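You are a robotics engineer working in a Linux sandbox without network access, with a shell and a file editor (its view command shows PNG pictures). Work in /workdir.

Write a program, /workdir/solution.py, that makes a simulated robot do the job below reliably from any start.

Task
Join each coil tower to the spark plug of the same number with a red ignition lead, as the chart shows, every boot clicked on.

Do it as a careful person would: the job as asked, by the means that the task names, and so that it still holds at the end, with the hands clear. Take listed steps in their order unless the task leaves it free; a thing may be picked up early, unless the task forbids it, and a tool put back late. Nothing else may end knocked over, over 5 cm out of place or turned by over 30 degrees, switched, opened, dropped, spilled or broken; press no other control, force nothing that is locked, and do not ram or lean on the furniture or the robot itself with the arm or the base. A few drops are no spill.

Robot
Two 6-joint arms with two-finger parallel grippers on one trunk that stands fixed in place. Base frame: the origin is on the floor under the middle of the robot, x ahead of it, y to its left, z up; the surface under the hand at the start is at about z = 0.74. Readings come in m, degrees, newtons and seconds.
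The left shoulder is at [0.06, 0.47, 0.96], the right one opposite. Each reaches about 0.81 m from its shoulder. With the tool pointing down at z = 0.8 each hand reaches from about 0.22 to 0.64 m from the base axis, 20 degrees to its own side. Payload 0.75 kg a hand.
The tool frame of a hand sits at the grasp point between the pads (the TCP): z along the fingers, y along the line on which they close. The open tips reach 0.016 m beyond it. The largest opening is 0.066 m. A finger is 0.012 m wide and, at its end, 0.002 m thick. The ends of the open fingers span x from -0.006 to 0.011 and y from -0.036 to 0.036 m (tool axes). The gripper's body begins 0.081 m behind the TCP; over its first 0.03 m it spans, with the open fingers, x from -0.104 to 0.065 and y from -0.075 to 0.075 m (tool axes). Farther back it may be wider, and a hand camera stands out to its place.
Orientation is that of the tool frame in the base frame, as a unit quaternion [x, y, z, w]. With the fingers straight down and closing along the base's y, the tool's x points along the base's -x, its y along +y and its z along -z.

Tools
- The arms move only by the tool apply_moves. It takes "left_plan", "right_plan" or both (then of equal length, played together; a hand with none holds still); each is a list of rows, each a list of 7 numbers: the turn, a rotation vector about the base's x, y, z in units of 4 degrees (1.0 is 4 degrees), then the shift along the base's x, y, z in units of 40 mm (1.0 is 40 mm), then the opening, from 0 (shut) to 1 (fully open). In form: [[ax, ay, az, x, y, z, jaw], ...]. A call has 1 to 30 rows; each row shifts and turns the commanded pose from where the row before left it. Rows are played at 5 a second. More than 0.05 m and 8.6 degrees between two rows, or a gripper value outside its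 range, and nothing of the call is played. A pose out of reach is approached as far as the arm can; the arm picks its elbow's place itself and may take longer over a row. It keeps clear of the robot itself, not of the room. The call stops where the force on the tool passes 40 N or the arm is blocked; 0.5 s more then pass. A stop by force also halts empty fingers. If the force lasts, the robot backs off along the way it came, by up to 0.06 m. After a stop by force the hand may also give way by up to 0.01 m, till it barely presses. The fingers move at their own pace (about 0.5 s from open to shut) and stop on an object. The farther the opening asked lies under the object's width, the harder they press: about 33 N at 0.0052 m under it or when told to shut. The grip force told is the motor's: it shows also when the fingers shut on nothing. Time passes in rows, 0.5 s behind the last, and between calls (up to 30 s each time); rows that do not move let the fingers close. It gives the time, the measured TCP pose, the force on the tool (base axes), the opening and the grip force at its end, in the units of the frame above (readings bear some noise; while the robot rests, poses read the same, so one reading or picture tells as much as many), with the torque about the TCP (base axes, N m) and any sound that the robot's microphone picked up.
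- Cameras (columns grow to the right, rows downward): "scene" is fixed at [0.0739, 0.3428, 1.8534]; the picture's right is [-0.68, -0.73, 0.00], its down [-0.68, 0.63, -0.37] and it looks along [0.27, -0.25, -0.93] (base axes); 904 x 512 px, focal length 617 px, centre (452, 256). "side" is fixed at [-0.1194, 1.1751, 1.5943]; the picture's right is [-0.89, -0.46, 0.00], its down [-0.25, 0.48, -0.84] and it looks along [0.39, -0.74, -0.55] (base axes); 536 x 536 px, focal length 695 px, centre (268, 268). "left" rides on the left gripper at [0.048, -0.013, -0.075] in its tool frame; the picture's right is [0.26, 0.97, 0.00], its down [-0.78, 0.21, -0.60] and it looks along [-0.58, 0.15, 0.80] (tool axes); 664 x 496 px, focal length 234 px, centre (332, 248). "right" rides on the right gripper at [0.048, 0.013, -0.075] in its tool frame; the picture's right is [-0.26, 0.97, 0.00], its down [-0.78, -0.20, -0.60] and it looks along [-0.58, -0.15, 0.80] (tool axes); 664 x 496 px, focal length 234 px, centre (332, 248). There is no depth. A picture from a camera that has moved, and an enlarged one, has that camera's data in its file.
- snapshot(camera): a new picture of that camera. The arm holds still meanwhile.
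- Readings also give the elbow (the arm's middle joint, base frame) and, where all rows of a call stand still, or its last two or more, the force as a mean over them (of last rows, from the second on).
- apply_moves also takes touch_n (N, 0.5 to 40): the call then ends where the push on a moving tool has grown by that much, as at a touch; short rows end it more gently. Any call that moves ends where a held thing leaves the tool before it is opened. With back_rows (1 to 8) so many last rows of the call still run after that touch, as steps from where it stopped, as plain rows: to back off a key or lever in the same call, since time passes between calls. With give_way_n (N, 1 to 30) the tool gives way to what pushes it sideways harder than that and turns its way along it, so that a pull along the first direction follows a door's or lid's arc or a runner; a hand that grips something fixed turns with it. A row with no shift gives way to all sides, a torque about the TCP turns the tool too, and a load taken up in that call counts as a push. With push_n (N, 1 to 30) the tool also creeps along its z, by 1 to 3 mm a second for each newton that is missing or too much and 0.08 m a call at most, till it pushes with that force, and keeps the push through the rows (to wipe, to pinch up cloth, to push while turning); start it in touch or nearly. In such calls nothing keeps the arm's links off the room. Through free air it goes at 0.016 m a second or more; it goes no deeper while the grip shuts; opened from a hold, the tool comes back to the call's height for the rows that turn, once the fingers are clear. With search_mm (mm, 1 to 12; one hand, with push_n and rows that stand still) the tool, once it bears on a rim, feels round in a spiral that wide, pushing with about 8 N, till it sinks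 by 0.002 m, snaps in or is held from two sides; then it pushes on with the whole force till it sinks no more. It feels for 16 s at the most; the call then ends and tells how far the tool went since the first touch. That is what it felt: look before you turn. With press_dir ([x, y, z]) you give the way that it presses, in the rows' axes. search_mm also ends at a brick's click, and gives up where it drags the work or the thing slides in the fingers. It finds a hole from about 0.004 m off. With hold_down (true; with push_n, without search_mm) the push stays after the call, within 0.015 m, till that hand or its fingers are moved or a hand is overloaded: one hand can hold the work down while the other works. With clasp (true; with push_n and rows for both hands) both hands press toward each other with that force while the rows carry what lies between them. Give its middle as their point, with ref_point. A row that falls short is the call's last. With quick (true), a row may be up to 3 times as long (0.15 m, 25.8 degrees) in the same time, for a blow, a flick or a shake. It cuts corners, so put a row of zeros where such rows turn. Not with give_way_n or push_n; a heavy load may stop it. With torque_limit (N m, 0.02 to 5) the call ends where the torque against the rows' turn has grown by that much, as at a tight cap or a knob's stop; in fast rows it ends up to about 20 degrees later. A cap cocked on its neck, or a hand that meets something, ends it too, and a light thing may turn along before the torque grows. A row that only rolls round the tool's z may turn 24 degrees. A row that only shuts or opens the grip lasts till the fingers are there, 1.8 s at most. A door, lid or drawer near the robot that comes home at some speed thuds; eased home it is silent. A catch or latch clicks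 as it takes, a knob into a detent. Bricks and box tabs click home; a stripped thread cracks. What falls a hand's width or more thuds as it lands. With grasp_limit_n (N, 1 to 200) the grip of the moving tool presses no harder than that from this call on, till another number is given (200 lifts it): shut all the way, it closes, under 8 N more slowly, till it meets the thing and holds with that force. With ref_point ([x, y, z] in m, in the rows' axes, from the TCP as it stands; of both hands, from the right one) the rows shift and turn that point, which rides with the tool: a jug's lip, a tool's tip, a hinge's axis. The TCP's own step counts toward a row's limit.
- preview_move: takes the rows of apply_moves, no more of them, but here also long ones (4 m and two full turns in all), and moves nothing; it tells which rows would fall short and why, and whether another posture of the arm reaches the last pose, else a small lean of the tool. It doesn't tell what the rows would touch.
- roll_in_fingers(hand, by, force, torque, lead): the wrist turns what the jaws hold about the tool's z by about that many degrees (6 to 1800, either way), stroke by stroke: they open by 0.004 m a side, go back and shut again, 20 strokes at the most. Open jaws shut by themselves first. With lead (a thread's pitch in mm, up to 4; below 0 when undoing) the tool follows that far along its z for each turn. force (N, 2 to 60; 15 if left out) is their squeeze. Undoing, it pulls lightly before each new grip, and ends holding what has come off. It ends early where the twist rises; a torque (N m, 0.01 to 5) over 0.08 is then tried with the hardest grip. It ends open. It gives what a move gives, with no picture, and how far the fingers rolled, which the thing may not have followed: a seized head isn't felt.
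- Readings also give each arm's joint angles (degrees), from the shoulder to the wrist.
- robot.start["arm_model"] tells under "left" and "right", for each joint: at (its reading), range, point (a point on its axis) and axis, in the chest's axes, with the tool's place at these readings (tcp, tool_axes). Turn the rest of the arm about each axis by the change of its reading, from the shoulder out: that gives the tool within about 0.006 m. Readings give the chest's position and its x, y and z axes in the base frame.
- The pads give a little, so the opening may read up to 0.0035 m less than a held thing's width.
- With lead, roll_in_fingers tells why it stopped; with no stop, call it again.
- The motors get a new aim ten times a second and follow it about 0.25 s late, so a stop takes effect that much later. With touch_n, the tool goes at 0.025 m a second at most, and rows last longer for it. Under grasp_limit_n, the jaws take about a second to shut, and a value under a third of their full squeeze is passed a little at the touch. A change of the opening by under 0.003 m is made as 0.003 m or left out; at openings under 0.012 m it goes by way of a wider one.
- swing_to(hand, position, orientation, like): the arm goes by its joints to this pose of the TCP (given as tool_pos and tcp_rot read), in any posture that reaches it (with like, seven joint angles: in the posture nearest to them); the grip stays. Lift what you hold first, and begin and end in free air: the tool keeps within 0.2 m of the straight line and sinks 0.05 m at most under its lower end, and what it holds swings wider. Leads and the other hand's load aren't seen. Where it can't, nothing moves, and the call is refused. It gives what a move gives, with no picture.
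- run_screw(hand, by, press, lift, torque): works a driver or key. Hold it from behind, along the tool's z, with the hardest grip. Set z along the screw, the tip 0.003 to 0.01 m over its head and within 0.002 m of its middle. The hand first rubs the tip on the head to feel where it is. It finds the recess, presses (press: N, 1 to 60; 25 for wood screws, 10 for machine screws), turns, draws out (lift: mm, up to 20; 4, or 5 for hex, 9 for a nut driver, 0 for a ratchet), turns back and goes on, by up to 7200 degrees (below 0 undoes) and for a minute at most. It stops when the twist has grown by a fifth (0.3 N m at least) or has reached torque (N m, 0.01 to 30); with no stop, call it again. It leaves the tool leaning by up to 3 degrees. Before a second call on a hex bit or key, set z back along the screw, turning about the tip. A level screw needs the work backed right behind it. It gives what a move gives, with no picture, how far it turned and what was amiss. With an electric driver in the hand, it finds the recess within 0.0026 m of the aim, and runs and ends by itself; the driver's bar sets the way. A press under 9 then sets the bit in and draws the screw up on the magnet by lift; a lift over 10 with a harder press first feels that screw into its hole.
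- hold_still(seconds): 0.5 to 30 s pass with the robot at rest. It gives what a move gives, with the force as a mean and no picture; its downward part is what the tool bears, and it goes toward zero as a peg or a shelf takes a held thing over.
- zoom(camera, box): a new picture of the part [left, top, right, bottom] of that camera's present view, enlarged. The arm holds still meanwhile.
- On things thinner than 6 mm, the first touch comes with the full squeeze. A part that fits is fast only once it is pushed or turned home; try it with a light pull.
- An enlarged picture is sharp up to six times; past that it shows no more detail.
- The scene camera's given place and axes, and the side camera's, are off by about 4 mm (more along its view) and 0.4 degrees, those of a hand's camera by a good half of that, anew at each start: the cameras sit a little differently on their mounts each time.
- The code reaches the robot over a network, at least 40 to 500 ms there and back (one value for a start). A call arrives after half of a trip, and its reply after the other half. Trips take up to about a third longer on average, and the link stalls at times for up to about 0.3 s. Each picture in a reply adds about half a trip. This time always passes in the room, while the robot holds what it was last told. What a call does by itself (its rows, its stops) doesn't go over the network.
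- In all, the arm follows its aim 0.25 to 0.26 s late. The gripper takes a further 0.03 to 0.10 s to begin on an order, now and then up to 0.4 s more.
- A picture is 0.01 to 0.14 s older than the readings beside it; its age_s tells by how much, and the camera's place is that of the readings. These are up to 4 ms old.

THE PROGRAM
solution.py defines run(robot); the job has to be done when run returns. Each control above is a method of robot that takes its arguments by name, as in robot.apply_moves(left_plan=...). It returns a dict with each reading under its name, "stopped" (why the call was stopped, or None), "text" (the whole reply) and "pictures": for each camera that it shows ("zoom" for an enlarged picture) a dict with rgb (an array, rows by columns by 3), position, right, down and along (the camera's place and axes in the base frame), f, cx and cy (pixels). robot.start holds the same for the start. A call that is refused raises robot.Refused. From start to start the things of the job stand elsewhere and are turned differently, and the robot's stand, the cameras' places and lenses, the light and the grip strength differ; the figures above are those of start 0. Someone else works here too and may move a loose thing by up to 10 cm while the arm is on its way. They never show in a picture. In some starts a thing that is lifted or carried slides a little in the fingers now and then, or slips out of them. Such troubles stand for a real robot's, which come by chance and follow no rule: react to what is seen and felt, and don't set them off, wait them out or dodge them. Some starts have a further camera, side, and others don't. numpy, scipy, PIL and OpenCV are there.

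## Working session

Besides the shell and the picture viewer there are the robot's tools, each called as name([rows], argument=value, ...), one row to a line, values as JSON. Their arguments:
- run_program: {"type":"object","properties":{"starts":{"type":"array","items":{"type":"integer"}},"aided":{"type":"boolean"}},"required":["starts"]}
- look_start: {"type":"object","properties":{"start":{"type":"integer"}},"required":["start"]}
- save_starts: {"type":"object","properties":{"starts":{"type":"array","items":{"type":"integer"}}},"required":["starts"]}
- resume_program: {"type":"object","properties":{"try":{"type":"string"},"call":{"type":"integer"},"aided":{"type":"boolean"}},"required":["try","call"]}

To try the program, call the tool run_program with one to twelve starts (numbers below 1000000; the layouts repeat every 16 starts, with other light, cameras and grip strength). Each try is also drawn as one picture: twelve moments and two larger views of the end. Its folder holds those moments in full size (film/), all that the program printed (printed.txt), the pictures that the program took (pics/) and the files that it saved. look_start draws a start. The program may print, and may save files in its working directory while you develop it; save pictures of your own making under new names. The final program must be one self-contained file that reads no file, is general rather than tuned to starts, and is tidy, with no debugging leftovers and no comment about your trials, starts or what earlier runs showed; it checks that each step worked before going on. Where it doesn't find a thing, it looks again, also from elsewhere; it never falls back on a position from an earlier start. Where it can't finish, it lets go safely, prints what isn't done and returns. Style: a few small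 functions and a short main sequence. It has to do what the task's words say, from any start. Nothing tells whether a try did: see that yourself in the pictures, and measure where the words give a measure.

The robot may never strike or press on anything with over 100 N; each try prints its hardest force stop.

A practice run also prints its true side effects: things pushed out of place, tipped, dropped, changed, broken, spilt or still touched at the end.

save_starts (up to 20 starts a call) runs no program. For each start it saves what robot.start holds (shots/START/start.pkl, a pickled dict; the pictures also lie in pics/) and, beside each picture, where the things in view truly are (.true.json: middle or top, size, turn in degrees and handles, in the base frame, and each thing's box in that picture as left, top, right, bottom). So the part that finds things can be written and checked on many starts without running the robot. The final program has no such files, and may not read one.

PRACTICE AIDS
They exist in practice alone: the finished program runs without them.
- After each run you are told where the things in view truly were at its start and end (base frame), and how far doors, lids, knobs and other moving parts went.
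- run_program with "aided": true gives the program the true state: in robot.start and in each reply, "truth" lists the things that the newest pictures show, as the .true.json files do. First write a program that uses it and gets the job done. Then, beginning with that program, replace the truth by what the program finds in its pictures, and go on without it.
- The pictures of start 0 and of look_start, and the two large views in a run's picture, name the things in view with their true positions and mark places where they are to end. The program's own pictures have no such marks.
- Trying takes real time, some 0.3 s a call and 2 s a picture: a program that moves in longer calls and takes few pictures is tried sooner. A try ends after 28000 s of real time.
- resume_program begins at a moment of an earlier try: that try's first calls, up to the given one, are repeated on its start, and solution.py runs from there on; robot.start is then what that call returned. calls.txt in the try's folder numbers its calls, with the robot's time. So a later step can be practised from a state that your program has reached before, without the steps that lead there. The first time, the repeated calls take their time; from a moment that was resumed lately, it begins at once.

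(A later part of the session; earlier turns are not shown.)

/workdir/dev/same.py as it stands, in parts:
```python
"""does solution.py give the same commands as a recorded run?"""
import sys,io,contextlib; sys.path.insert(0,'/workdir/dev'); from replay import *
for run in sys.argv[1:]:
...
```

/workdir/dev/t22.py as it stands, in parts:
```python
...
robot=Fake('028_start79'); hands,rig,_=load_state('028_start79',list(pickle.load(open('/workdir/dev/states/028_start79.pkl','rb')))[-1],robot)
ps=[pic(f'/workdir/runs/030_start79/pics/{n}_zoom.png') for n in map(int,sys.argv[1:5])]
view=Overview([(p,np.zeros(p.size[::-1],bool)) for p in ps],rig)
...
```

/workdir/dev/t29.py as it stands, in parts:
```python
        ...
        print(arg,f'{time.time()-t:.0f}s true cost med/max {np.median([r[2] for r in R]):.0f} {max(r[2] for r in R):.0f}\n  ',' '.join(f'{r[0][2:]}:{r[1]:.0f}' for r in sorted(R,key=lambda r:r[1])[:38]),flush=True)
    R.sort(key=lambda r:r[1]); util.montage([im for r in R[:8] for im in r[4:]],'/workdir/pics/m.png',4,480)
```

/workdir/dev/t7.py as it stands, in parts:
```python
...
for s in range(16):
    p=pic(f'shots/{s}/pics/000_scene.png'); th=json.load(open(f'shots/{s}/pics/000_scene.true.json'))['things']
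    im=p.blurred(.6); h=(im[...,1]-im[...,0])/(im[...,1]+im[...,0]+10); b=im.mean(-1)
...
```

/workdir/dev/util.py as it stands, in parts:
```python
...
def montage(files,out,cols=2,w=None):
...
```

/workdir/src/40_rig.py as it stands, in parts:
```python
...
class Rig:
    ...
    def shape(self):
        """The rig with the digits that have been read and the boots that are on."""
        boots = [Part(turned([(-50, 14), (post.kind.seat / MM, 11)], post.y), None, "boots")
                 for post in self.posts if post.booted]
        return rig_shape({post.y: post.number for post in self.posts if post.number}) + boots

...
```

run_program(starts=[192,193,194,195,196,197,200,201,202,204,205,206])

```text
start 192: the program ran to its end; ended at 622 s after 453 calls; force stops 1, the hardest at 40 N; side effects: none; picture: runs/037_start192/film.png
truly, at the start (base frame, m): red ignition lead middle [0.447, 0.582, 0.746]; grey coil boot middle [0.584, 0.53, 0.751], turned 82.0 degrees; black plug boot middle [0.591, 0.567, 0.75], turned 73.0 degrees; red ignition lead middle [0.476, 0.415, 0.744]; grey coil boot middle [0.62, 0.372, 0.75], turned -119.0 degrees; black plug boot middle [0.585, 0.318, 0.749], turned -119.0 degrees; red ignition lead middle [0.316, -0.101, 0.746]; grey coil boot middle [0.472, -0.12, 0.75], turned -109.0 degrees; black plug boot middle [0.423, -0.202, 0.75], turned -118.0 degrees; red ignition lead middle [0.422, -0.192, 0.744]; grey coil boot middle [0.572, -0.174, 0.75], turned -96.0 degrees; black plug boot middle [0.559, -0.237, 0.749], turned -94.0 degrees
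truly, at the end (base frame, m): red ignition lead middle [0.385, 0.111, 0.774]; grey coil boot middle [0.507, 0.195, 0.79], turned 90.0 degrees; black plug boot middle [0.51, 0.035, 0.79], turned 89.0 degrees; red ignition lead middle [0.368, 0.046, 0.764]; grey coil boot middle [0.507, 0.115, 0.79], turned -90.0 degrees; black plug boot middle [0.51, -0.01, 0.79], turned -90.0 degrees; red ignition lead middle [0.371, 0.047, 0.774]; grey coil boot middle [0.507, 0.155, 0.79], turned -89.0 degrees; black plug boot middle [0.51, -0.055, 0.79], turned -91.0 degrees; red ignition lead middle [0.39, 0.067, 0.782]; grey coil boot middle [0.507, 0.235, 0.79], turned -90.0 degrees; black plug boot middle [0.51, -0.1, 0.79], turned -91.0 degrees
stopped in row 1 (left hand): the force on the tool passed its limit at 40 N (the readings are from after the stop); the commanded pose is now the measured one
All four leads are clicked on.

start 193: the program ran to its end; ended at 625 s after 393 calls; force stops 0; side effects: none; picture: runs/037_start193/film.png
truly, at the start (base frame, m): red ignition lead middle [0.353, 0.367, 0.744]; grey coil boot middle [0.505, 0.359, 0.75], turned -105.0 degrees; black plug boot middle [0.481, 0.299, 0.749], turned -105.0 degrees; red ignition lead middle [0.302, 0.156, 0.744]; grey coil boot middle [0.444, 0.103, 0.75], turned -122.0 degrees; black plug boot middle [0.403, 0.053, 0.749], turned -122.0 degrees; red ignition lead middle [0.309, -0.188, 0.744]; grey coil boot middle [0.447, -0.249, 0.75], turned -126.0 degrees; black plug boot middle [0.403, -0.297, 0.749], turned -126.0 degrees; red ignition lead middle [0.409, -0.5, 0.744]; grey coil boot middle [0.532, -0.411, 0.75], turned -66.0 degrees; black plug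 boot middle [0.551, -0.472, 0.749], turned -66.0 degrees
truly, at the end (base frame, m): red ignition lead middle [0.39, -0.084, 0.774]; grey coil boot middle [0.507, 0.085, 0.79], turned -89.0 degrees; black plug boot middle [0.51, -0.249, 0.79], turned -92.0 degrees; red ignition lead middle [0.369, -0.038, 0.764]; grey coil boot middle [0.507, 0.045, 0.79], turned -89.0 degrees; black plug boot middle [0.51, -0.115, 0.79], turned -91.0 degrees; red ignition lead middle [0.372, -0.098, 0.766]; grey coil boot middle [0.507, 0.005, 0.79], turned -88.0 degrees; black plug boot middle [0.51, -0.205, 0.79], turned -91.0 degrees; red ignition lead middle [0.379, -0.079, 0.785]; grey coil boot middle [0.507, -0.035, 0.79], turned -89.0 degrees; black plug boot middle [0.51, -0.16, 0.79], turned -91.0 degrees
All four leads are clicked on.

start 194: the program ran to its end; ended at 608 s after 423 calls; force stops 0; side effects: none; picture: runs/037_start194/film.png
truly, at the start (base frame, m): red ignition lead middle [0.347, 0.487, 0.744]; grey coil boot middle [0.494, 0.525, 0.75], turned -87.0 degrees; black plug boot middle [0.489, 0.461, 0.749], turned -87.0 degrees; red ignition lead middle [0.284, 0.233, 0.744]; grey coil boot middle [0.435, 0.25, 0.75], turned -95.0 degrees; black plug boot middle [0.421, 0.187, 0.749], turned -95.0 degrees; red ignition lead middle [0.285, -0.107, 0.744]; grey coil boot middle [0.434, -0.129, 0.75], turned -110.0 degrees; black plug boot middle [0.405, -0.187, 0.749], turned -110.0 degrees; red ignition lead middle [0.446, -0.256, 0.744]; grey coil boot middle [0.595, -0.235, 0.75], turned -94.0 degrees; black plug boot middle [0.583, -0.298, 0.749], turned -94.0 degrees
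truly, at the end (base frame, m): red ignition lead middle [0.391, 0.094, 0.78]; grey coil boot middle [0.507, 0.195, 0.79], turned -89.0 degrees; black plug boot middle [0.51, 0.035, 0.79], turned -90.0 degrees; red ignition lead middle [0.371, 0.028, 0.765]; grey coil boot middle [0.507, 0.115, 0.79], turned -90.0 degrees; black plug boot middle [0.51, -0.01, 0.79], turned -90.0 degrees; red ignition lead middle [0.375, 0.032, 0.77]; grey coil boot middle [0.507, 0.155, 0.79], turned -89.0 degrees; black plug boot middle [0.51, -0.055, 0.79], turned -91.0 degrees; red ignition lead middle [0.398, 0.052, 0.777]; grey coil boot middle [0.507, 0.235, 0.79], turned -89.0 degrees; black plug boot middle [0.51, -0.1, 0.79], turned -91.0 degrees
All four leads are clicked on.

start 195: the program ran to its end; ended at 560 s after 380 calls; force stops 0; side effects: none; picture: runs/037_start195/film.png
truly, at the start (base frame, m): red ignition lead middle [0.408, 0.376, 0.744]; grey coil boot middle [0.559, 0.377, 0.75], turned -101.0 degrees; black plug boot middle [0.539, 0.316, 0.749], turned -101.0 degrees; red ignition lead middle [0.308, 0.171, 0.744]; grey coil boot middle [0.454, 0.212, 0.75], turned -86.0 degrees; black plug boot middle [0.45, 0.148, 0.749], turned -86.0 degrees; red ignition lead middle [0.303, -0.255, 0.744]; grey coil boot middle [0.404, -0.142, 0.75], turned -53.0 degrees; black plug boot middle [0.436, -0.198, 0.749], turned -53.0 degrees; red ignition lead middle [0.516, -0.362, 0.744]; grey coil boot middle [0.662, -0.402, 0.75], turned -117.0 degrees; black plug boot middle [0.626, -0.455, 0.749], turned -117.0 degrees; ignition lead chart middle [0.771, -0.151, 0.873], turned -89.0 degrees
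truly, at the end (base frame, m): red ignition lead middle [0.393, -0.002, 0.779]; grey coil boot middle [0.507, 0.094, 0.79], turned -87.0 degrees; black plug boot middle [0.51, -0.064, 0.79], turned -92.0 degrees; red ignition lead middle [0.392, -0.034, 0.769]; grey coil boot middle [0.507, 0.135, 0.79], turned -89.0 degrees; black plug boot middle [0.51, -0.2, 0.79], turned -92.0 degrees; red ignition lead middle [0.374, -0.048, 0.76]; grey coil boot middle [0.507, 0.054, 0.79], turned -87.0 degrees; black plug boot middle [0.51, -0.155, 0.79], turned -91.0 degrees; red ignition lead middle [0.38, -0.035, 0.779]; grey coil boot middle [0.507, 0.015, 0.79], turned -89.0 degrees; black plug boot middle [0.51, -0.11, 0.79], turned -92.0 degrees
All four leads are clicked on.

start 196: the program ran to its end; ended at 622 s after 436 calls; force stops 0; side effects: none; picture: runs/037_start196/film.png
truly, at the start (base frame, m): red ignition lead middle [0.46, 0.42, 0.744]; grey coil boot middle [0.608, 0.451, 0.75], turned -90.0 degrees; black plug boot middle [0.6, 0.387, 0.749], turned -91.0 degrees; red ignition lead middle [0.383, 0.297, 0.744]; grey coil boot middle [0.517, 0.367, 0.75], turned -74.0 degrees; black plug boot middle [0.528, 0.305, 0.749], turned -73.0 degrees; red ignition lead middle [0.454, -0.195, 0.744]; grey coil boot middle [0.608, -0.216, 0.75], turned -129.0 degrees; black plug boot middle [0.562, -0.261, 0.749], turned -129.0 degrees; red ignition lead middle [0.305, -0.369, 0.744]; grey coil boot middle [0.456, -0.364, 0.75], turned -100.0 degrees; black plug boot middle [0.437, -0.425, 0.749], turned -100.0 degrees; ignition lead chart middle [0.727, 0.058, 0.873], turned -96.0 degrees
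truly, at the end (base frame, m): red ignition lead middle [0.348, 0.037, 0.774]; grey coil boot middle [0.457, 0.144, 0.79], turned -89.0 degrees; black plug boot middle [0.46, -0.014, 0.79], turned -92.0 degrees; red ignition lead middle [0.337, -0.027, 0.773]; grey coil boot middle [0.457, 0.064, 0.79], turned -87.0 degrees; black plug boot middle [0.46, -0.059, 0.79], turned -92.0 degrees; red ignition lead middle [0.356, -0.002, 0.768]; grey coil boot middle [0.457, 0.185, 0.79], turned -89.0 degrees; black plug boot middle [0.46, -0.149, 0.79], turned -92.0 degrees; red ignition lead middle [0.351, 0.004, 0.782]; grey coil boot middle [0.457, 0.105, 0.79], turned -88.0 degrees; black plug boot middle [0.46, -0.105, 0.79], turned -91.0 degrees
All four leads are clicked on.

start 197: the program ran to its end; ended at 652 s after 421 calls; force stops 0; side effects: none; picture: runs/037_start197/film.png
truly, at the start (base frame, m): red ignition lead middle [0.413, 0.435, 0.744]; grey coil boot middle [0.564, 0.432, 0.75], turned -103.0 degrees; black plug boot middle [0.542, 0.371, 0.749], turned -103.0 degrees; red ignition lead middle [0.366, 0.206, 0.744]; grey coil boot middle [0.477, 0.309, 0.75], turned -59.0 degrees; black plug boot middle [0.503, 0.25, 0.749], turned -59.0 degrees; red ignition lead middle [0.416, -0.349, 0.744]; grey coil boot middle [0.56, -0.304, 0.75], turned -84.0 degrees; black plug boot middle [0.559, -0.369, 0.749], turned -84.0 degrees; red ignition lead middle [0.374, -0.503, 0.744]; grey coil boot middle [0.502, -0.423, 0.75], turned -69.0 degrees; black plug boot middle [0.517, -0.485, 0.749], turned -69.0 degrees; ignition lead chart middle [0.724, -0.014, 0.873], turned -87.0 degrees
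truly, at the end (base frame, m): red ignition lead middle [0.343, 0.002, 0.779]; grey coil boot middle [0.457, 0.095, 0.79], turned -89.0 degrees; black plug boot middle [0.46, -0.064, 0.79], turned -92.0 degrees; red ignition lead middle [0.342, -0.034, 0.765]; grey coil boot middle [0.457, 0.135, 0.79], turned -89.0 degrees; black plug boot middle [0.46, -0.199, 0.79], turned -92.0 degrees; red ignition lead middle [0.325, -0.062, 0.764]; grey coil boot middle [0.457, 0.054, 0.79], turned -88.0 degrees; black plug boot middle [0.46, -0.155, 0.79], turned -91.0 degrees; red ignition lead middle [0.331, -0.031, 0.786]; grey coil boot middle [0.457, 0.015, 0.79], turned -89.0 degrees; black plug boot middle [0.46, -0.11, 0.79], turned -91.0 degrees
All four leads are clicked on.

start 200: the program ran to its end; ended at 526 s after 391 calls; force stops 0; side effects: none; picture: runs/037_start200/film.png
truly, at the start (base frame, m): red ignition lead middle [0.355, 0.333, 0.744]; grey coil boot middle [0.501, 0.374, 0.75], turned -86.0 degrees; black plug boot middle [0.498, 0.309, 0.749], turned -86.0 degrees; red ignition lead middle [0.318, 0.069, 0.744]; grey coil boot middle [0.45, 0.142, 0.75], turned -73.0 degrees; black plug boot middle [0.462, 0.078, 0.749], turned -73.0 degrees; red ignition lead middle [0.327, -0.268, 0.744]; grey coil boot middle [0.478, -0.272, 0.75], turned -103.0 degrees; black plug boot middle [0.456, -0.332, 0.749], turned -103.0 degrees; red ignition lead middle [0.447, -0.478, 0.744]; grey coil boot middle [0.588, -0.422, 0.75], turned -80.0 degrees; black plug boot middle [0.591, -0.487, 0.749], turned -80.0 degrees
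truly, at the end (base frame, m): red ignition lead middle [0.393, -0.002, 0.78]; grey coil boot middle [0.507, 0.094, 0.79], turned -88.0 degrees; black plug boot middle [0.509, -0.064, 0.79], turned -92.0 degrees; red ignition lead middle [0.392, -0.033, 0.766]; grey coil boot middle [0.507, 0.135, 0.79], turned -89.0 degrees; black plug boot middle [0.51, -0.199, 0.79], turned -92.0 degrees; red ignition lead middle [0.393, -0.037, 0.781]; grey coil boot middle [0.507, 0.054, 0.79], turned -87.0 degrees; black plug boot middle [0.51, -0.155, 0.79], turned -91.0 degrees; red ignition lead middle [0.38, -0.04, 0.789]; grey coil boot middle [0.507, 0.014, 0.79], turned -88.0 degrees; black plug boot middle [0.51, -0.11, 0.79], turned -91.0 degrees
All four leads are clicked on.

start 201: the program ran to its end; ended at 516 s after 395 calls; force stops 0; side effects: none; picture: runs/037_start201/film.png
truly, at the start (base frame, m): red ignition lead middle [0.489, 0.309, 0.744]; grey coil boot middle [0.613, 0.388, 0.75], turned -62.0 degrees; black plug boot middle [0.636, 0.327, 0.749], turned -62.0 degrees; red ignition lead middle [0.38, 0.179, 0.744]; grey coil boot middle [0.505, 0.264, 0.75], turned -67.0 degrees; black plug boot middle [0.522, 0.202, 0.749], turned -67.0 degrees; red ignition lead middle [0.299, -0.326, 0.744]; grey coil boot middle [0.415, -0.229, 0.75], turned -62.0 degrees; black plug boot middle [0.438, -0.289, 0.749], turned -62.0 degrees; red ignition lead middle [0.424, -0.413, 0.744]; grey coil boot middle [0.567, -0.364, 0.75], turned -83.0 degrees; black plug boot middle [0.567, -0.429, 0.749], turned -83.0 degrees
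truly, at the end (base frame, m): red ignition lead middle [0.392, 0.004, 0.779]; grey coil boot middle [0.507, 0.094, 0.79], turned -89.0 degrees; black plug boot middle [0.51, -0.064, 0.79], turned -92.0 degrees; red ignition lead middle [0.391, -0.034, 0.769]; grey coil boot middle [0.507, 0.135, 0.79], turned -89.0 degrees; black plug boot middle [0.51, -0.199, 0.79], turned -92.0 degrees; red ignition lead middle [0.374, -0.049, 0.76]; grey coil boot middle [0.507, 0.054, 0.789], turned -87.0 degrees; black plug boot middle [0.51, -0.155, 0.79], turned -91.0 degrees; red ignition lead middle [0.379, -0.033, 0.78]; grey coil boot middle [0.507, 0.014, 0.79], turned -88.0 degrees; black plug boot middle [0.51, -0.11, 0.79], turned -91.0 degrees
All four leads are clicked on.

start 202: the program ran to its end; ended at 572 s after 444 calls; force stops 0; side effects: none; picture: runs/037_start202/film.png
truly, at the start (base frame, m): red ignition lead middle [0.429, 0.337, 0.744]; grey coil boot middle [0.567, 0.4, 0.75], turned -77.0 degrees; black plug boot middle [0.573, 0.336, 0.749], turned -77.0 degrees; red ignition lead middle [0.298, 0.11, 0.744]; grey coil boot middle [0.419, 0.201, 0.75], turned -65.0 degrees; black plug boot middle [0.439, 0.139, 0.749], turned -65.0 degrees; red ignition lead middle [0.338, -0.143, 0.746]; grey coil boot middle [0.487, -0.168, 0.75], turned -112.0 degrees; black plug boot middle [0.452, -0.238, 0.75], turned -118.0 degrees; red ignition lead middle [0.45, -0.243, 0.744]; grey coil boot middle [0.596, -0.286, 0.75], turned -118.0 degrees; black plug boot middle [0.559, -0.339, 0.749], turned -118.0 degrees
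truly, at the end (base frame, m): red ignition lead middle [0.391, -0.004, 0.783]; grey coil boot middle [0.507, 0.095, 0.79], turned -89.0 degrees; black plug boot middle [0.51, -0.064, 0.79], turned -92.0 degrees; red ignition lead middle [0.391, -0.036, 0.77]; grey coil boot middle [0.507, 0.135, 0.79], turned -89.0 degrees; black plug boot middle [0.51, -0.199, 0.79], turned -92.0 degrees; red ignition lead middle [0.373, -0.053, 0.762]; grey coil boot middle [0.507, 0.054, 0.79], turned -87.0 degrees; black plug boot middle [0.51, -0.155, 0.79], turned -91.0 degrees; red ignition lead middle [0.368, -0.063, 0.767]; grey coil boot middle [0.507, 0.015, 0.79], turned -89.0 degrees; black plug boot middle [0.51, -0.11, 0.79], turned -90.0 degrees
All four leads are clicked on.

start 204: the program ran to its end; ended at 621 s after 406 calls; force stops 0; side effects: none; picture: runs/037_start204/film.png
truly, at the start (base frame, m): red ignition lead middle [0.45, 0.439, 0.744]; grey coil boot middle [0.594, 0.474, 0.75], turned -89.0 degrees; black plug boot middle [0.594, 0.409, 0.749], turned -89.0 degrees; red ignition lead middle [0.384, 0.307, 0.744]; grey coil boot middle [0.537, 0.331, 0.75], turned -92.0 degrees; black plug boot middle [0.518, 0.269, 0.749], turned -90.0 degrees; red ignition lead middle [0.315, -0.211, 0.744]; grey coil boot middle [0.466, -0.229, 0.75], turned -109.0 degrees; black plug boot middle [0.437, -0.287, 0.749], turned -109.0 degrees; red ignition lead middle [0.415, -0.358, 0.744]; grey coil boot middle [0.561, -0.316, 0.75], turned -85.0 degrees; black plug boot middle [0.558, -0.38, 0.749], turned -85.0 degrees
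truly, at the end (base frame, m): red ignition lead middle [0.39, 0.062, 0.784]; grey coil boot middle [0.507, 0.144, 0.79], turned -88.0 degrees; black plug boot middle [0.51, -0.014, 0.79], turned -91.0 degrees; red ignition lead middle [0.373, -0.004, 0.763]; grey coil boot middle [0.507, 0.105, 0.79], turned -89.0 degrees; black plug boot middle [0.51, -0.105, 0.79], turned -91.0 degrees; red ignition lead middle [0.392, 0.015, 0.771]; grey coil boot middle [0.507, 0.185, 0.79], turned -89.0 degrees; black plug boot middle [0.51, -0.149, 0.79], turned -92.0 degrees; red ignition lead middle [0.39, 0.023, 0.783]; grey coil boot middle [0.507, 0.064, 0.79], turned -87.0 degrees; black plug boot middle [0.51, -0.059, 0.79], turned -91.0 degrees
All four leads are clicked on.

start 205: the program ran to its end; ended at 559 s after 395 calls; force stops 0; side effects: none; picture: runs/037_start205/film.png
truly, at the start (base frame, m): red ignition lead middle [0.472, 0.362, 0.746]; grey coil boot middle [0.608, 0.425, 0.75], turned -78.0 degrees; black plug boot middle [0.618, 0.358, 0.749], turned -79.0 degrees; red ignition lead middle [0.391, 0.285, 0.744]; grey coil boot middle [0.536, 0.288, 0.75], turned -101.0 degrees; black plug boot middle [0.532, 0.252, 0.749], turned -93.0 degrees; red ignition lead middle [0.311, -0.366, 0.744]; grey coil boot middle [0.421, -0.262, 0.75], turned -58.0 degrees; black plug boot middle [0.448, -0.32, 0.749], turned -58.0 degrees; red ignition lead middle [0.391, -0.353, 0.751]; grey coil boot middle [0.543, -0.377, 0.75], turned -117.0 degrees; black plug boot middle [0.507, -0.43, 0.749], turned -117.0 degrees
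truly, at the end (base frame, m): red ignition lead middle [0.394, 0.005, 0.775]; grey coil boot middle [0.507, 0.094, 0.79], turned -88.0 degrees; black plug boot middle [0.51, -0.064, 0.79], turned -92.0 degrees; red ignition lead middle [0.392, -0.033, 0.768]; grey coil boot middle [0.507, 0.134, 0.79], turned -88.0 degrees; black plug boot middle [0.51, -0.2, 0.79], turned -92.0 degrees; red ignition lead middle [0.374, -0.049, 0.76]; grey coil boot middle [0.507, 0.054, 0.79], turned -88.0 degrees; black plug boot middle [0.51, -0.155, 0.79], turned -91.0 degrees; red ignition lead middle [0.396, -0.023, 0.789]; grey coil boot middle [0.507, 0.015, 0.79], turned -89.0 degrees; black plug boot middle [0.51, -0.11, 0.79], turned -92.0 degrees
All four leads are clicked on.

start 206: the program ran to its end; ended at 674 s after 420 calls; force stops 0; side effects: none; picture: runs/037_start206/film.png
truly, at the start (base frame, m): red ignition lead middle [0.498, 0.435, 0.744]; grey coil boot middle [0.649, 0.451, 0.75], turned -96.0 degrees; black plug boot middle [0.635, 0.388, 0.749], turned -96.0 degrees; red ignition lead middle [0.341, 0.188, 0.744]; grey coil boot middle [0.487, 0.227, 0.75], turned -87.0 degrees; black plug boot middle [0.482, 0.162, 0.749], turned -87.0 degrees; red ignition lead middle [0.326, -0.258, 0.751]; grey coil boot middle [0.461, -0.19, 0.75], turned -72.0 degrees; black plug boot middle [0.467, -0.245, 0.751], turned -75.0 degrees; red ignition lead middle [0.324, -0.28, 0.772]; grey coil boot middle [0.468, -0.304, 0.751], turned -134.0 degrees; black plug boot middle [0.431, -0.375, 0.754], turned -41.0 degrees
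truly, at the end (base frame, m): red ignition lead middle [0.39, 0.056, 0.783]; grey coil boot middle [0.507, 0.145, 0.79], turned -89.0 degrees; black plug boot middle [0.509, -0.014, 0.79], turned -91.0 degrees; red ignition lead middle [0.373, -0.003, 0.762]; grey coil boot middle [0.507, 0.105, 0.79], turned -89.0 degrees; black plug boot middle [0.51, -0.105, 0.79], turned -91.0 degrees; red ignition lead middle [0.391, 0.015, 0.77]; grey coil boot middle [0.507, 0.185, 0.79], turned -89.0 degrees; black plug boot middle [0.51, -0.149, 0.79], turned -92.0 degrees; red ignition lead middle [0.386, 0.014, 0.782]; grey coil boot middle [0.507, 0.064, 0.79], turned -87.0 degrees; black plug boot middle [0.51, -0.059, 0.79], turned -92.0 degrees
All four leads are clicked on.
```

View /workdir/runs/037_start192/film.png

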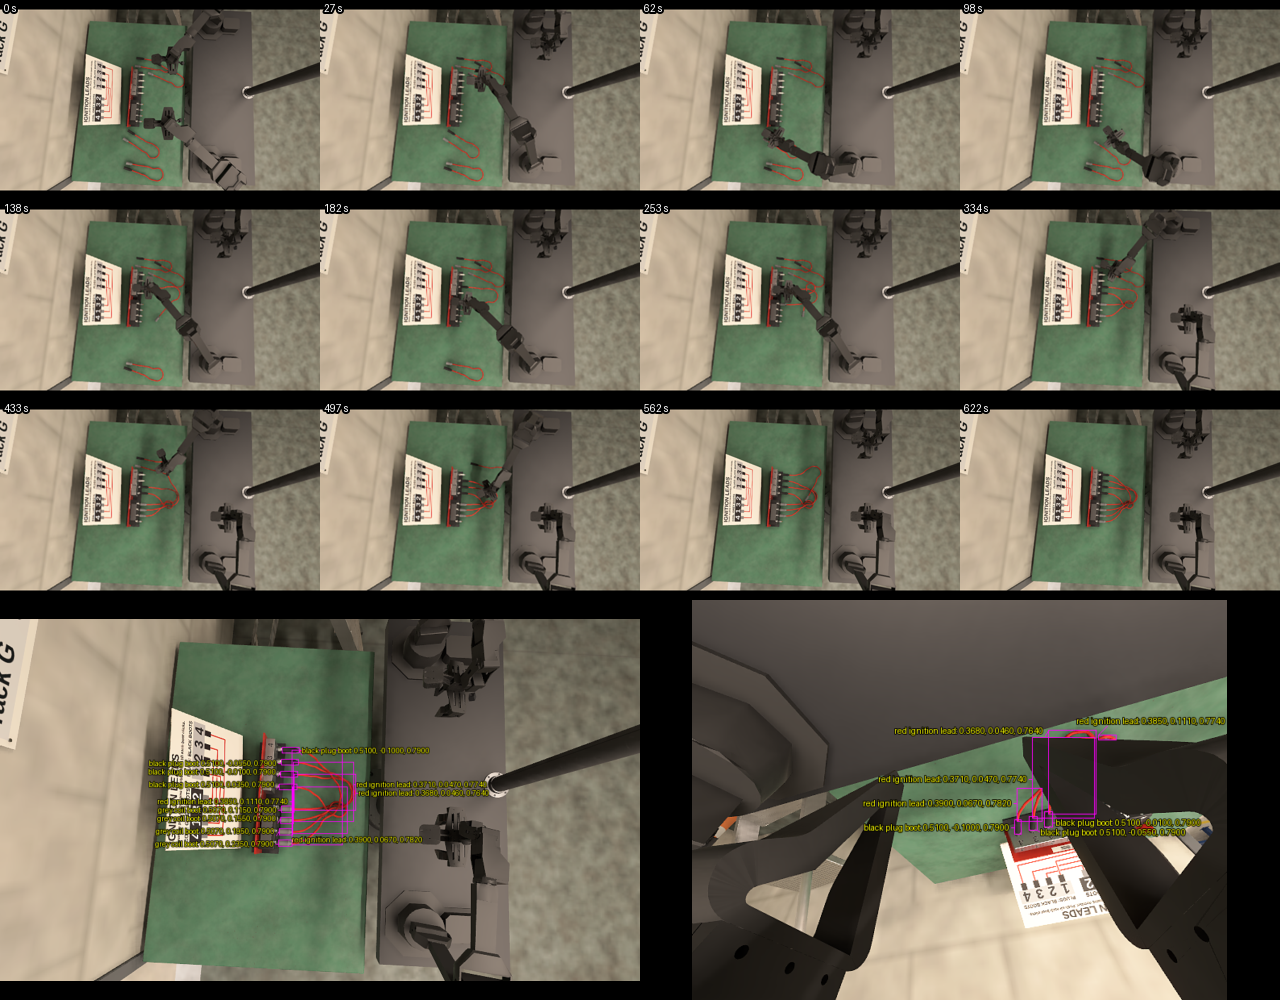

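```bash
cd /workdir; head -3 runs/037_start192/calls.txt | cut -c1-200; grep -n -i -B6 -A3 "stop" runs/037_start192/calls.txt | cut -c1-200 | head -30; grep -il "thud" runs/037*/calls.txt; md5sum solution.py
```

```text
1 2.4 s apply_moves
2 4.7 s apply_moves
3 4.8 s snapshot
bb257c839c66c9cce47f3838d3cc6680  solution.py
```

run_program(starts=[198,199,203,207,214,215,219,223])

```text
start 198: the program ran to its end; ended at 726 s after 581 calls; force stops 0; side effects: none; picture: runs/038_start198/film.png
truly, at the start (base frame, m): red ignition lead middle [0.325, 0.327, 0.746]; grey coil boot middle [0.464, 0.382, 0.75], turned -80.0 degrees; black plug boot middle [0.469, 0.325, 0.75], turned -78.0 degrees; red ignition lead middle [0.321, 0.257, 0.746]; grey coil boot middle [0.458, 0.196, 0.75], turned -125.0 degrees; black plug boot middle [0.421, 0.155, 0.749], turned -123.0 degrees; red ignition lead middle [0.335, -0.278, 0.744]; grey coil boot middle [0.485, -0.263, 0.75], turned -96.0 degrees; black plug boot middle [0.471, -0.326, 0.749], turned -96.0 degrees; red ignition lead middle [0.349, -0.5, 0.744]; grey coil boot middle [0.482, -0.426, 0.75], turned -72.0 degrees; black plug boot middle [0.493, -0.489, 0.749], turned -72.0 degrees
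truly, at the end (base frame, m): red ignition lead middle [0.331, 0.019, 0.789]; grey coil boot middle [0.457, 0.095, 0.79], turned 90.0 degrees; black plug boot middle [0.46, -0.064, 0.79], turned 88.0 degrees; red ignition lead middle [0.342, -0.032, 0.769]; grey coil boot middle [0.457, 0.135, 0.79], turned -89.0 degrees; black plug boot middle [0.46, -0.199, 0.79], turned -91.0 degrees; red ignition lead middle [0.323, -0.051, 0.761]; grey coil boot middle [0.457, 0.054, 0.79], turned -87.0 degrees; black plug boot middle [0.46, -0.155, 0.79], turned -91.0 degrees; red ignition lead middle [0.332, -0.033, 0.783]; grey coil boot middle [0.457, 0.015, 0.79], turned -88.0 degrees; black plug boot middle [0.46, -0.109, 0.79], turned -92.0 degrees
the left hand falls short
All four leads are clicked on.

start 199: the program ran to its end; ended at 1421 s after 891 calls; force stops 1, the hardest at 40 N; side effects: none; picture: runs/038_start199/film.png
truly, at the start (base frame, m): red ignition lead middle [0.308, 0.354, 0.744]; grey coil boot middle [0.458, 0.372, 0.75], turned -95.0 degrees; black plug boot middle [0.445, 0.309, 0.749], turned -95.0 degrees; red ignition lead middle [0.433, 0.355, 0.749]; grey coil boot middle [0.574, 0.307, 0.75], turned -123.0 degrees; black plug boot middle [0.532, 0.257, 0.749], turned -123.0 degrees; red ignition lead middle [0.276, -0.189, 0.744]; grey coil boot middle [0.417, -0.244, 0.75], turned -123.0 degrees; black plug boot middle [0.376, -0.293, 0.749], turned -123.0 degrees; red ignition lead middle [0.404, -0.368, 0.744]; grey coil boot middle [0.536, -0.294, 0.75], turned -72.0 degrees; black plug boot middle [0.548, -0.357, 0.749], turned -72.0 degrees
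truly, at the end (base frame, m): red ignition lead middle [0.317, -0.044, 0.769]; grey coil boot middle [0.457, 0.015, 0.79], turned -90.0 degrees; black plug boot middle [0.458, -0.11, 0.79], turned -91.0 degrees; red ignition lead middle [0.339, -0.036, 0.781]; grey coil boot middle [0.457, 0.135, 0.791], turned -88.0 degrees; black plug boot middle [0.46, -0.2, 0.79], turned -91.0 degrees; red ignition lead middle [0.319, 0.006, 0.765]; grey coil boot middle [0.457, 0.094, 0.789], turned -86.0 degrees; black plug boot middle [0.46, -0.065, 0.79], turned -91.0 degrees; red ignition lead middle [0.322, -0.055, 0.767]; grey coil boot middle [0.457, 0.055, 0.79], turned -89.0 degrees; black plug boot middle [0.46, -0.155, 0.79], turned -91.0 degrees
the grasp failed
the grasp failed
the grasp failed
the boot does not come off plug 1
the grasp failed
the grasp failed
the grasp failed
All four leads are clicked on.

start 203: the program ran to its end; ended at 617 s after 420 calls; force stops 0; side effects: none; picture: runs/038_start203/film.png
truly, at the start (base frame, m): red ignition lead middle [0.426, 0.422, 0.744]; grey coil boot middle [0.577, 0.43, 0.75], turned -99.0 degrees; black plug boot middle [0.559, 0.368, 0.749], turned -99.0 degrees; red ignition lead middle [0.32, 0.297, 0.744]; grey coil boot middle [0.466, 0.257, 0.75], turned -117.0 degrees; black plug boot middle [0.43, 0.204, 0.749], turned -117.0 degrees; red ignition lead middle [0.321, -0.361, 0.748]; grey coil boot middle [0.416, -0.248, 0.751], turned -49.0 degrees; black plug boot middle [0.43, -0.271, 0.75], turned -40.0 degrees; red ignition lead middle [0.421, -0.333, 0.744]; grey coil boot middle [0.564, -0.278, 0.75], turned -81.0 degrees; black plug boot middle [0.562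, -0.345, 0.749], turned -78.0 degrees
truly, at the end (base frame, m): red ignition lead middle [0.39, -0.004, 0.784]; grey coil boot middle [0.507, 0.094, 0.79], turned -87.0 degrees; black plug boot middle [0.509, -0.064, 0.79], turned -92.0 degrees; red ignition lead middle [0.391, -0.036, 0.77]; grey coil boot middle [0.507, 0.134, 0.79], turned -89.0 degrees; black plug boot middle [0.51, -0.199, 0.79], turned -92.0 degrees; red ignition lead middle [0.368, -0.054, 0.761]; grey coil boot middle [0.507, 0.014, 0.789], turned -87.0 degrees; black plug boot middle [0.51, -0.11, 0.79], turned -90.0 degrees; red ignition lead middle [0.373, -0.061, 0.77]; grey coil boot middle [0.507, 0.055, 0.79], turned -89.0 degrees; black plug boot middle [0.51, -0.155, 0.79], turned -90.0 degrees
All four leads are clicked on.

start 207: the program ran to its end; ended at 707 s after 468 calls; force stops 0; side effects: none; picture: runs/038_start207/film.png
truly, at the start (base frame, m): red ignition lead middle [0.353, 0.311, 0.75]; grey coil boot middle [0.454, 0.409, 0.751], turned 144.0 degrees; black plug boot middle [0.473, 0.383, 0.749], turned 116.0 degrees; red ignition lead middle [0.349, 0.254, 0.746]; grey coil boot middle [0.462, 0.16, 0.75], turned -142.0 degrees; black plug boot middle [0.409, 0.117, 0.749], turned -144.0 degrees; red ignition lead middle [0.34, -0.178, 0.744]; grey coil boot middle [0.486, -0.136, 0.75], turned -86.0 degrees; black plug boot middle [0.483, -0.201, 0.749], turned -86.0 degrees; red ignition lead middle [0.345, -0.467, 0.744]; grey coil boot middle [0.453, -0.361, 0.75], turned -57.0 degrees; black plug boot middle [0.481, -0.419, 0.749], turned -57.0 degrees
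truly, at the end (base frame, m): red ignition lead middle [0.407, -0.024, 0.78]; grey coil boot middle [0.507, 0.135, 0.79], turned 91.0 degrees; black plug boot middle [0.51, -0.199, 0.79], turned 88.0 degrees; red ignition lead middle [0.369, 0.009, 0.767]; grey coil boot middle [0.507, 0.095, 0.79], turned -89.0 degrees; black plug boot middle [0.51, -0.065, 0.79], turned -91.0 degrees; red ignition lead middle [0.373, -0.057, 0.764]; grey coil boot middle [0.506, 0.054, 0.789], turned -87.0 degrees; black plug boot middle [0.51, -0.155, 0.79], turned -91.0 degrees; red ignition lead middle [0.386, -0.025, 0.795]; grey coil boot middle [0.507, 0.014, 0.791], turned -86.0 degrees; black plug boot middle [0.51, -0.11, 0.79], turned -90.0 degrees
All four leads are clicked on.

start 214: the program ran to its end; ended at 657 s after 504 calls; force stops 0; side effects: none; picture: runs/038_start214/film.png
truly, at the start (base frame, m): red ignition lead middle [0.325, 0.327, 0.746]; grey coil boot middle [0.464, 0.382, 0.75], turned -80.0 degrees; black plug boot middle [0.469, 0.325, 0.75], turned -78.0 degrees; red ignition lead middle [0.321, 0.257, 0.746]; grey coil boot middle [0.458, 0.196, 0.75], turned -125.0 degrees; black plug boot middle [0.421, 0.155, 0.749], turned -123.0 degrees; red ignition lead middle [0.335, -0.278, 0.744]; grey coil boot middle [0.485, -0.263, 0.75], turned -96.0 degrees; black plug boot middle [0.471, -0.326, 0.749], turned -96.0 degrees; red ignition lead middle [0.349, -0.5, 0.744]; grey coil boot middle [0.482, -0.426, 0.75], turned -72.0 degrees; black plug boot middle [0.493, -0.489, 0.749], turned -72.0 degrees
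truly, at the end (base frame, m): red ignition lead middle [0.319, 0.011, 0.767]; grey coil boot middle [0.457, 0.095, 0.79], turned -90.0 degrees; black plug boot middle [0.46, -0.065, 0.79], turned -90.0 degrees; red ignition lead middle [0.341, -0.036, 0.772]; grey coil boot middle [0.457, 0.134, 0.79], turned -88.0 degrees; black plug boot middle [0.46, -0.199, 0.79], turned -92.0 degrees; red ignition lead middle [0.323, -0.049, 0.764]; grey coil boot middle [0.457, 0.054, 0.79], turned -88.0 degrees; black plug boot middle [0.46, -0.155, 0.79], turned -91.0 degrees; red ignition lead middle [0.336, -0.018, 0.788]; grey coil boot middle [0.457, 0.015, 0.79], turned -85.0 degrees; black plug boot middle [0.46, -0.11, 0.79], turned -91.0 degrees
All four leads are clicked on.

start 215: the program ran to its end; ended at 812 s after 639 calls; force stops 0; side effects: none; picture: runs/038_start215/film.png
truly, at the start (base frame, m): red ignition lead middle [0.308, 0.354, 0.744]; grey coil boot middle [0.458, 0.372, 0.75], turned -95.0 degrees; black plug boot middle [0.445, 0.309, 0.749], turned -95.0 degrees; red ignition lead middle [0.433, 0.355, 0.749]; grey coil boot middle [0.574, 0.307, 0.75], turned -123.0 degrees; black plug boot middle [0.532, 0.257, 0.749], turned -123.0 degrees; red ignition lead middle [0.276, -0.189, 0.744]; grey coil boot middle [0.417, -0.244, 0.75], turned -123.0 degrees; black plug boot middle [0.376, -0.293, 0.749], turned -123.0 degrees; red ignition lead middle [0.404, -0.368, 0.744]; grey coil boot middle [0.536, -0.294, 0.75], turned -72.0 degrees; black plug boot middle [0.548, -0.357, 0.749], turned -72.0 degrees
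truly, at the end (base frame, m): red ignition lead middle [0.316, -0.053, 0.772]; grey coil boot middle [0.457, 0.015, 0.79], turned -90.0 degrees; black plug boot middle [0.46, -0.11, 0.79], turned -90.0 degrees; red ignition lead middle [0.34, -0.035, 0.77]; grey coil boot middle [0.457, 0.134, 0.79], turned -88.0 degrees; black plug boot middle [0.46, -0.199, 0.79], turned -92.0 degrees; red ignition lead middle [0.319, 0.009, 0.766]; grey coil boot middle [0.457, 0.095, 0.79], turned -88.0 degrees; black plug boot middle [0.46, -0.065, 0.79], turned -90.0 degrees; red ignition lead middle [0.322, -0.052, 0.769]; grey coil boot middle [0.457, 0.055, 0.789], turned -89.0 degrees; black plug boot middle [0.46, -0.155, 0.79], turned -91.0 degrees
the boot does not come off plug 1
the boot does not come off plug 1
All four leads are clicked on.

start 219: the program ran to its end; ended at 719 s after 531 calls; force stops 0; side effects: none; picture: runs/038_start219/film.png
truly, at the start (base frame, m): red ignition lead middle [0.426, 0.422, 0.744]; grey coil boot middle [0.577, 0.43, 0.75], turned -99.0 degrees; black plug boot middle [0.559, 0.368, 0.749], turned -99.0 degrees; red ignition lead middle [0.32, 0.297, 0.744]; grey coil boot middle [0.466, 0.257, 0.75], turned -117.0 degrees; black plug boot middle [0.43, 0.204, 0.749], turned -117.0 degrees; red ignition lead middle [0.322, -0.361, 0.748]; grey coil boot middle [0.416, -0.248, 0.751], turned -49.0 degrees; black plug boot middle [0.43, -0.271, 0.75], turned -40.0 degrees; red ignition lead middle [0.421, -0.333, 0.744]; grey coil boot middle [0.565, -0.278, 0.75], turned -81.0 degrees; black plug boot middle [0.562, -0.345, 0.749], turned -78.0 degrees
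truly, at the end (base frame, m): red ignition lead middle [0.391, -0.005, 0.783]; grey coil boot middle [0.507, 0.095, 0.79], turned -88.0 degrees; black plug boot middle [0.51, -0.064, 0.79], turned -92.0 degrees; red ignition lead middle [0.391, -0.037, 0.77]; grey coil boot middle [0.507, 0.134, 0.79], turned -88.0 degrees; black plug boot middle [0.51, -0.199, 0.79], turned -92.0 degrees; red ignition lead middle [0.373, -0.052, 0.762]; grey coil boot middle [0.507, 0.055, 0.79], turned -88.0 degrees; black plug boot middle [0.51, -0.155, 0.79], turned -91.0 degrees; red ignition lead middle [0.369, -0.064, 0.767]; grey coil boot middle [0.507, 0.015, 0.79], turned -89.0 degrees; black plug boot middle [0.51, -0.11, 0.79], turned -90.0 degrees
All four leads are clicked on.

start 223: the program ran to its end; ended at 1839 s after 1265 calls; force stops 5, the hardest at 40 N; side effects: none; picture: runs/038_start223/film.png
truly, at the start (base frame, m): red ignition lead middle [0.353, 0.311, 0.75]; grey coil boot middle [0.454, 0.409, 0.751], turned 144.0 degrees; black plug boot middle [0.473, 0.383, 0.749], turned 116.0 degrees; red ignition lead middle [0.349, 0.254, 0.746]; grey coil boot middle [0.462, 0.16, 0.75], turned -142.0 degrees; black plug boot middle [0.409, 0.117, 0.749], turned -144.0 degrees; red ignition lead middle [0.34, -0.178, 0.744]; grey coil boot middle [0.486, -0.136, 0.75], turned -86.0 degrees; black plug boot middle [0.483, -0.201, 0.749], turned -86.0 degrees; red ignition lead middle [0.345, -0.467, 0.744]; grey coil boot middle [0.453, -0.361, 0.75], turned -57.0 degrees; black plug boot middle [0.481, -0.419, 0.749], turned -57.0 degrees
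truly, at the end (base frame, m): red ignition lead middle [0.296, 0.084, 0.75]; grey coil boot middle [0.439, 0.088, 0.75], turned 96.0 degrees; black plug boot middle [0.403, -0.002, 0.759], turned 47.0 degrees; red ignition lead middle [0.45, -0.048, 0.78]; grey coil boot middle [0.507, 0.134, 0.789], turned -86.0 degrees; black plug boot middle [0.51, -0.199, 0.79], turned -92.0 degrees; red ignition lead middle [0.373, -0.046, 0.762]; grey coil boot middle [0.507, 0.054, 0.789], turned -87.0 degrees; black plug boot middle [0.51, -0.155, 0.79], turned -91.0 degrees; red ignition lead middle [0.386, -0.038, 0.78]; grey coil boot middle [0.507, 0.014, 0.79], turned -85.0 degrees; black plug boot middle [0.51, -0.109, 0.79], turned -92.0 degrees
the boot does not go onto tower 1
the boot does not go onto tower 1
the boot does not go onto tower 1
the boot does not go onto tower 1
the boot does not go onto tower 1
the boot does not go onto tower 1
the boot does not go onto tower 1
the boot does not go onto tower 1
the boot does not go onto tower 1
the boot does not go onto tower 1
Not done: no boot is clicked onto tower 1, plug 1
```

```bash
cd /workdir; ls runs/038_start223/pics/*.png | sed 's/.*\///; s/_zoom.png/z/; s/_scene.png/S/' | sort -n | tr '\n' ' ' | sed -E 's/ ([0-9]+S) [0-9]+z [0-9]+z [0-9]+z [0-9]+z/\n\1/g' | tr '\n' '|'
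```

```text
000S 000_left.png 000_right.png 000_side.png 003S 004S|005S 018z 020z 026z 029z 031z 033z 036z 038z 040z|044S 052z 065z 067z|091S 099z 110z 112z|140S 148z|166S|191S 198z 209z 212z|235S 243z|270S 276z 279z 281z 282z 283z 284z 288z|305S 311z 314z 316z 317z 318z 319z 323z 332z 334z|360S 366z 369z 371z 372z 373z 374z 378z 389z 391z|418S 424z 427z 429z 430z 431z 432z 435z 445z 447z|464S 470z 473z 475z 476z 477z 478z 482z 493z 495z 504z 506z 518z 520z|540S 546z 549z 551z 552z 553z 554z 557z 572z 574z 586z 588z 600z 602z|622S 628z 631z 633z 634z 635z 636z 639z 653z 655z 668z 670z 682z 684z|704S 710z 713z 715z 716z 717z 718z 721z 735z 737z 750z 752z 764z 766z|786S 792z 795z 797z 798z 799z 800z 803z|832S 840z 850z 852z 864z 866z 877z 879z|898S 905z 915z 917z 929z 931z 943z 945z|965S 972z|991S 998z|1014S 1021z|1044S 1051z 1061z 1063z 1075z 1077z 1089z 1091z|1111S 1118z 1132z 1134z 1146z 1148z 1160z 1162z|1182S 1189z 1203z 1205z 1217z 1219z 1231z 1233z|1253S 1260z 1274z 1276z 1288z 1290z 1302z 1304z 1324S 
```

View /workdir/runs/038_start223/film.png

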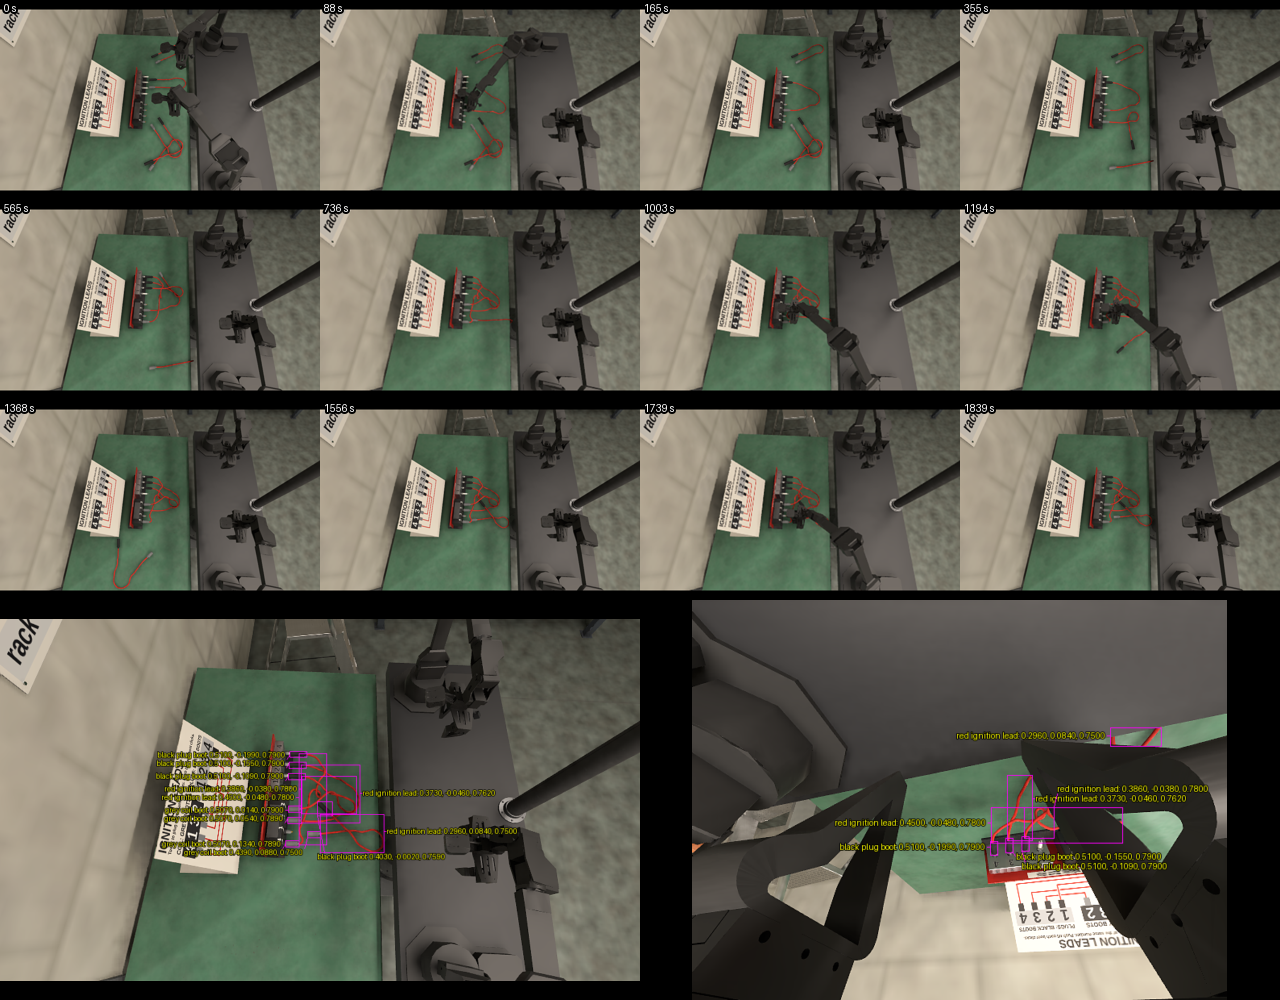

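```bash
cd /workdir && python3 - <<'E'
import sys,glob; sys.path.insert(0,'/workdir/dev'); import util,cv2,numpy as np
R='runs/038_start223/pics/'
ims=[]
for n in (493,495,506,574,852,1063):
    im=cv2.imread(R+f'{n:03d}_zoom.png'); im=(255*(im/255)**.7).astype(np.uint8); cv2.putText(im,str(n),(4,32),0,1,(0,255,255),2); ims.append(im)
for n in (270,305,360,418,464,1324):
    im=cv2.imread(R+f'{n:03d}_scene.png')[150:400,215:550]; im=cv2.resize((255*(im/255)**.7).astype(np.uint8),ims[0].shape[1::-1],interpolation=cv2.INTER_CUBIC); cv2.putText(im,str(n),(4,32),0,1,(0,255,255),2); ims.append(im)
util.montage(ims,'pics/m.png',3,560)
E
```

```text
(no output)
```

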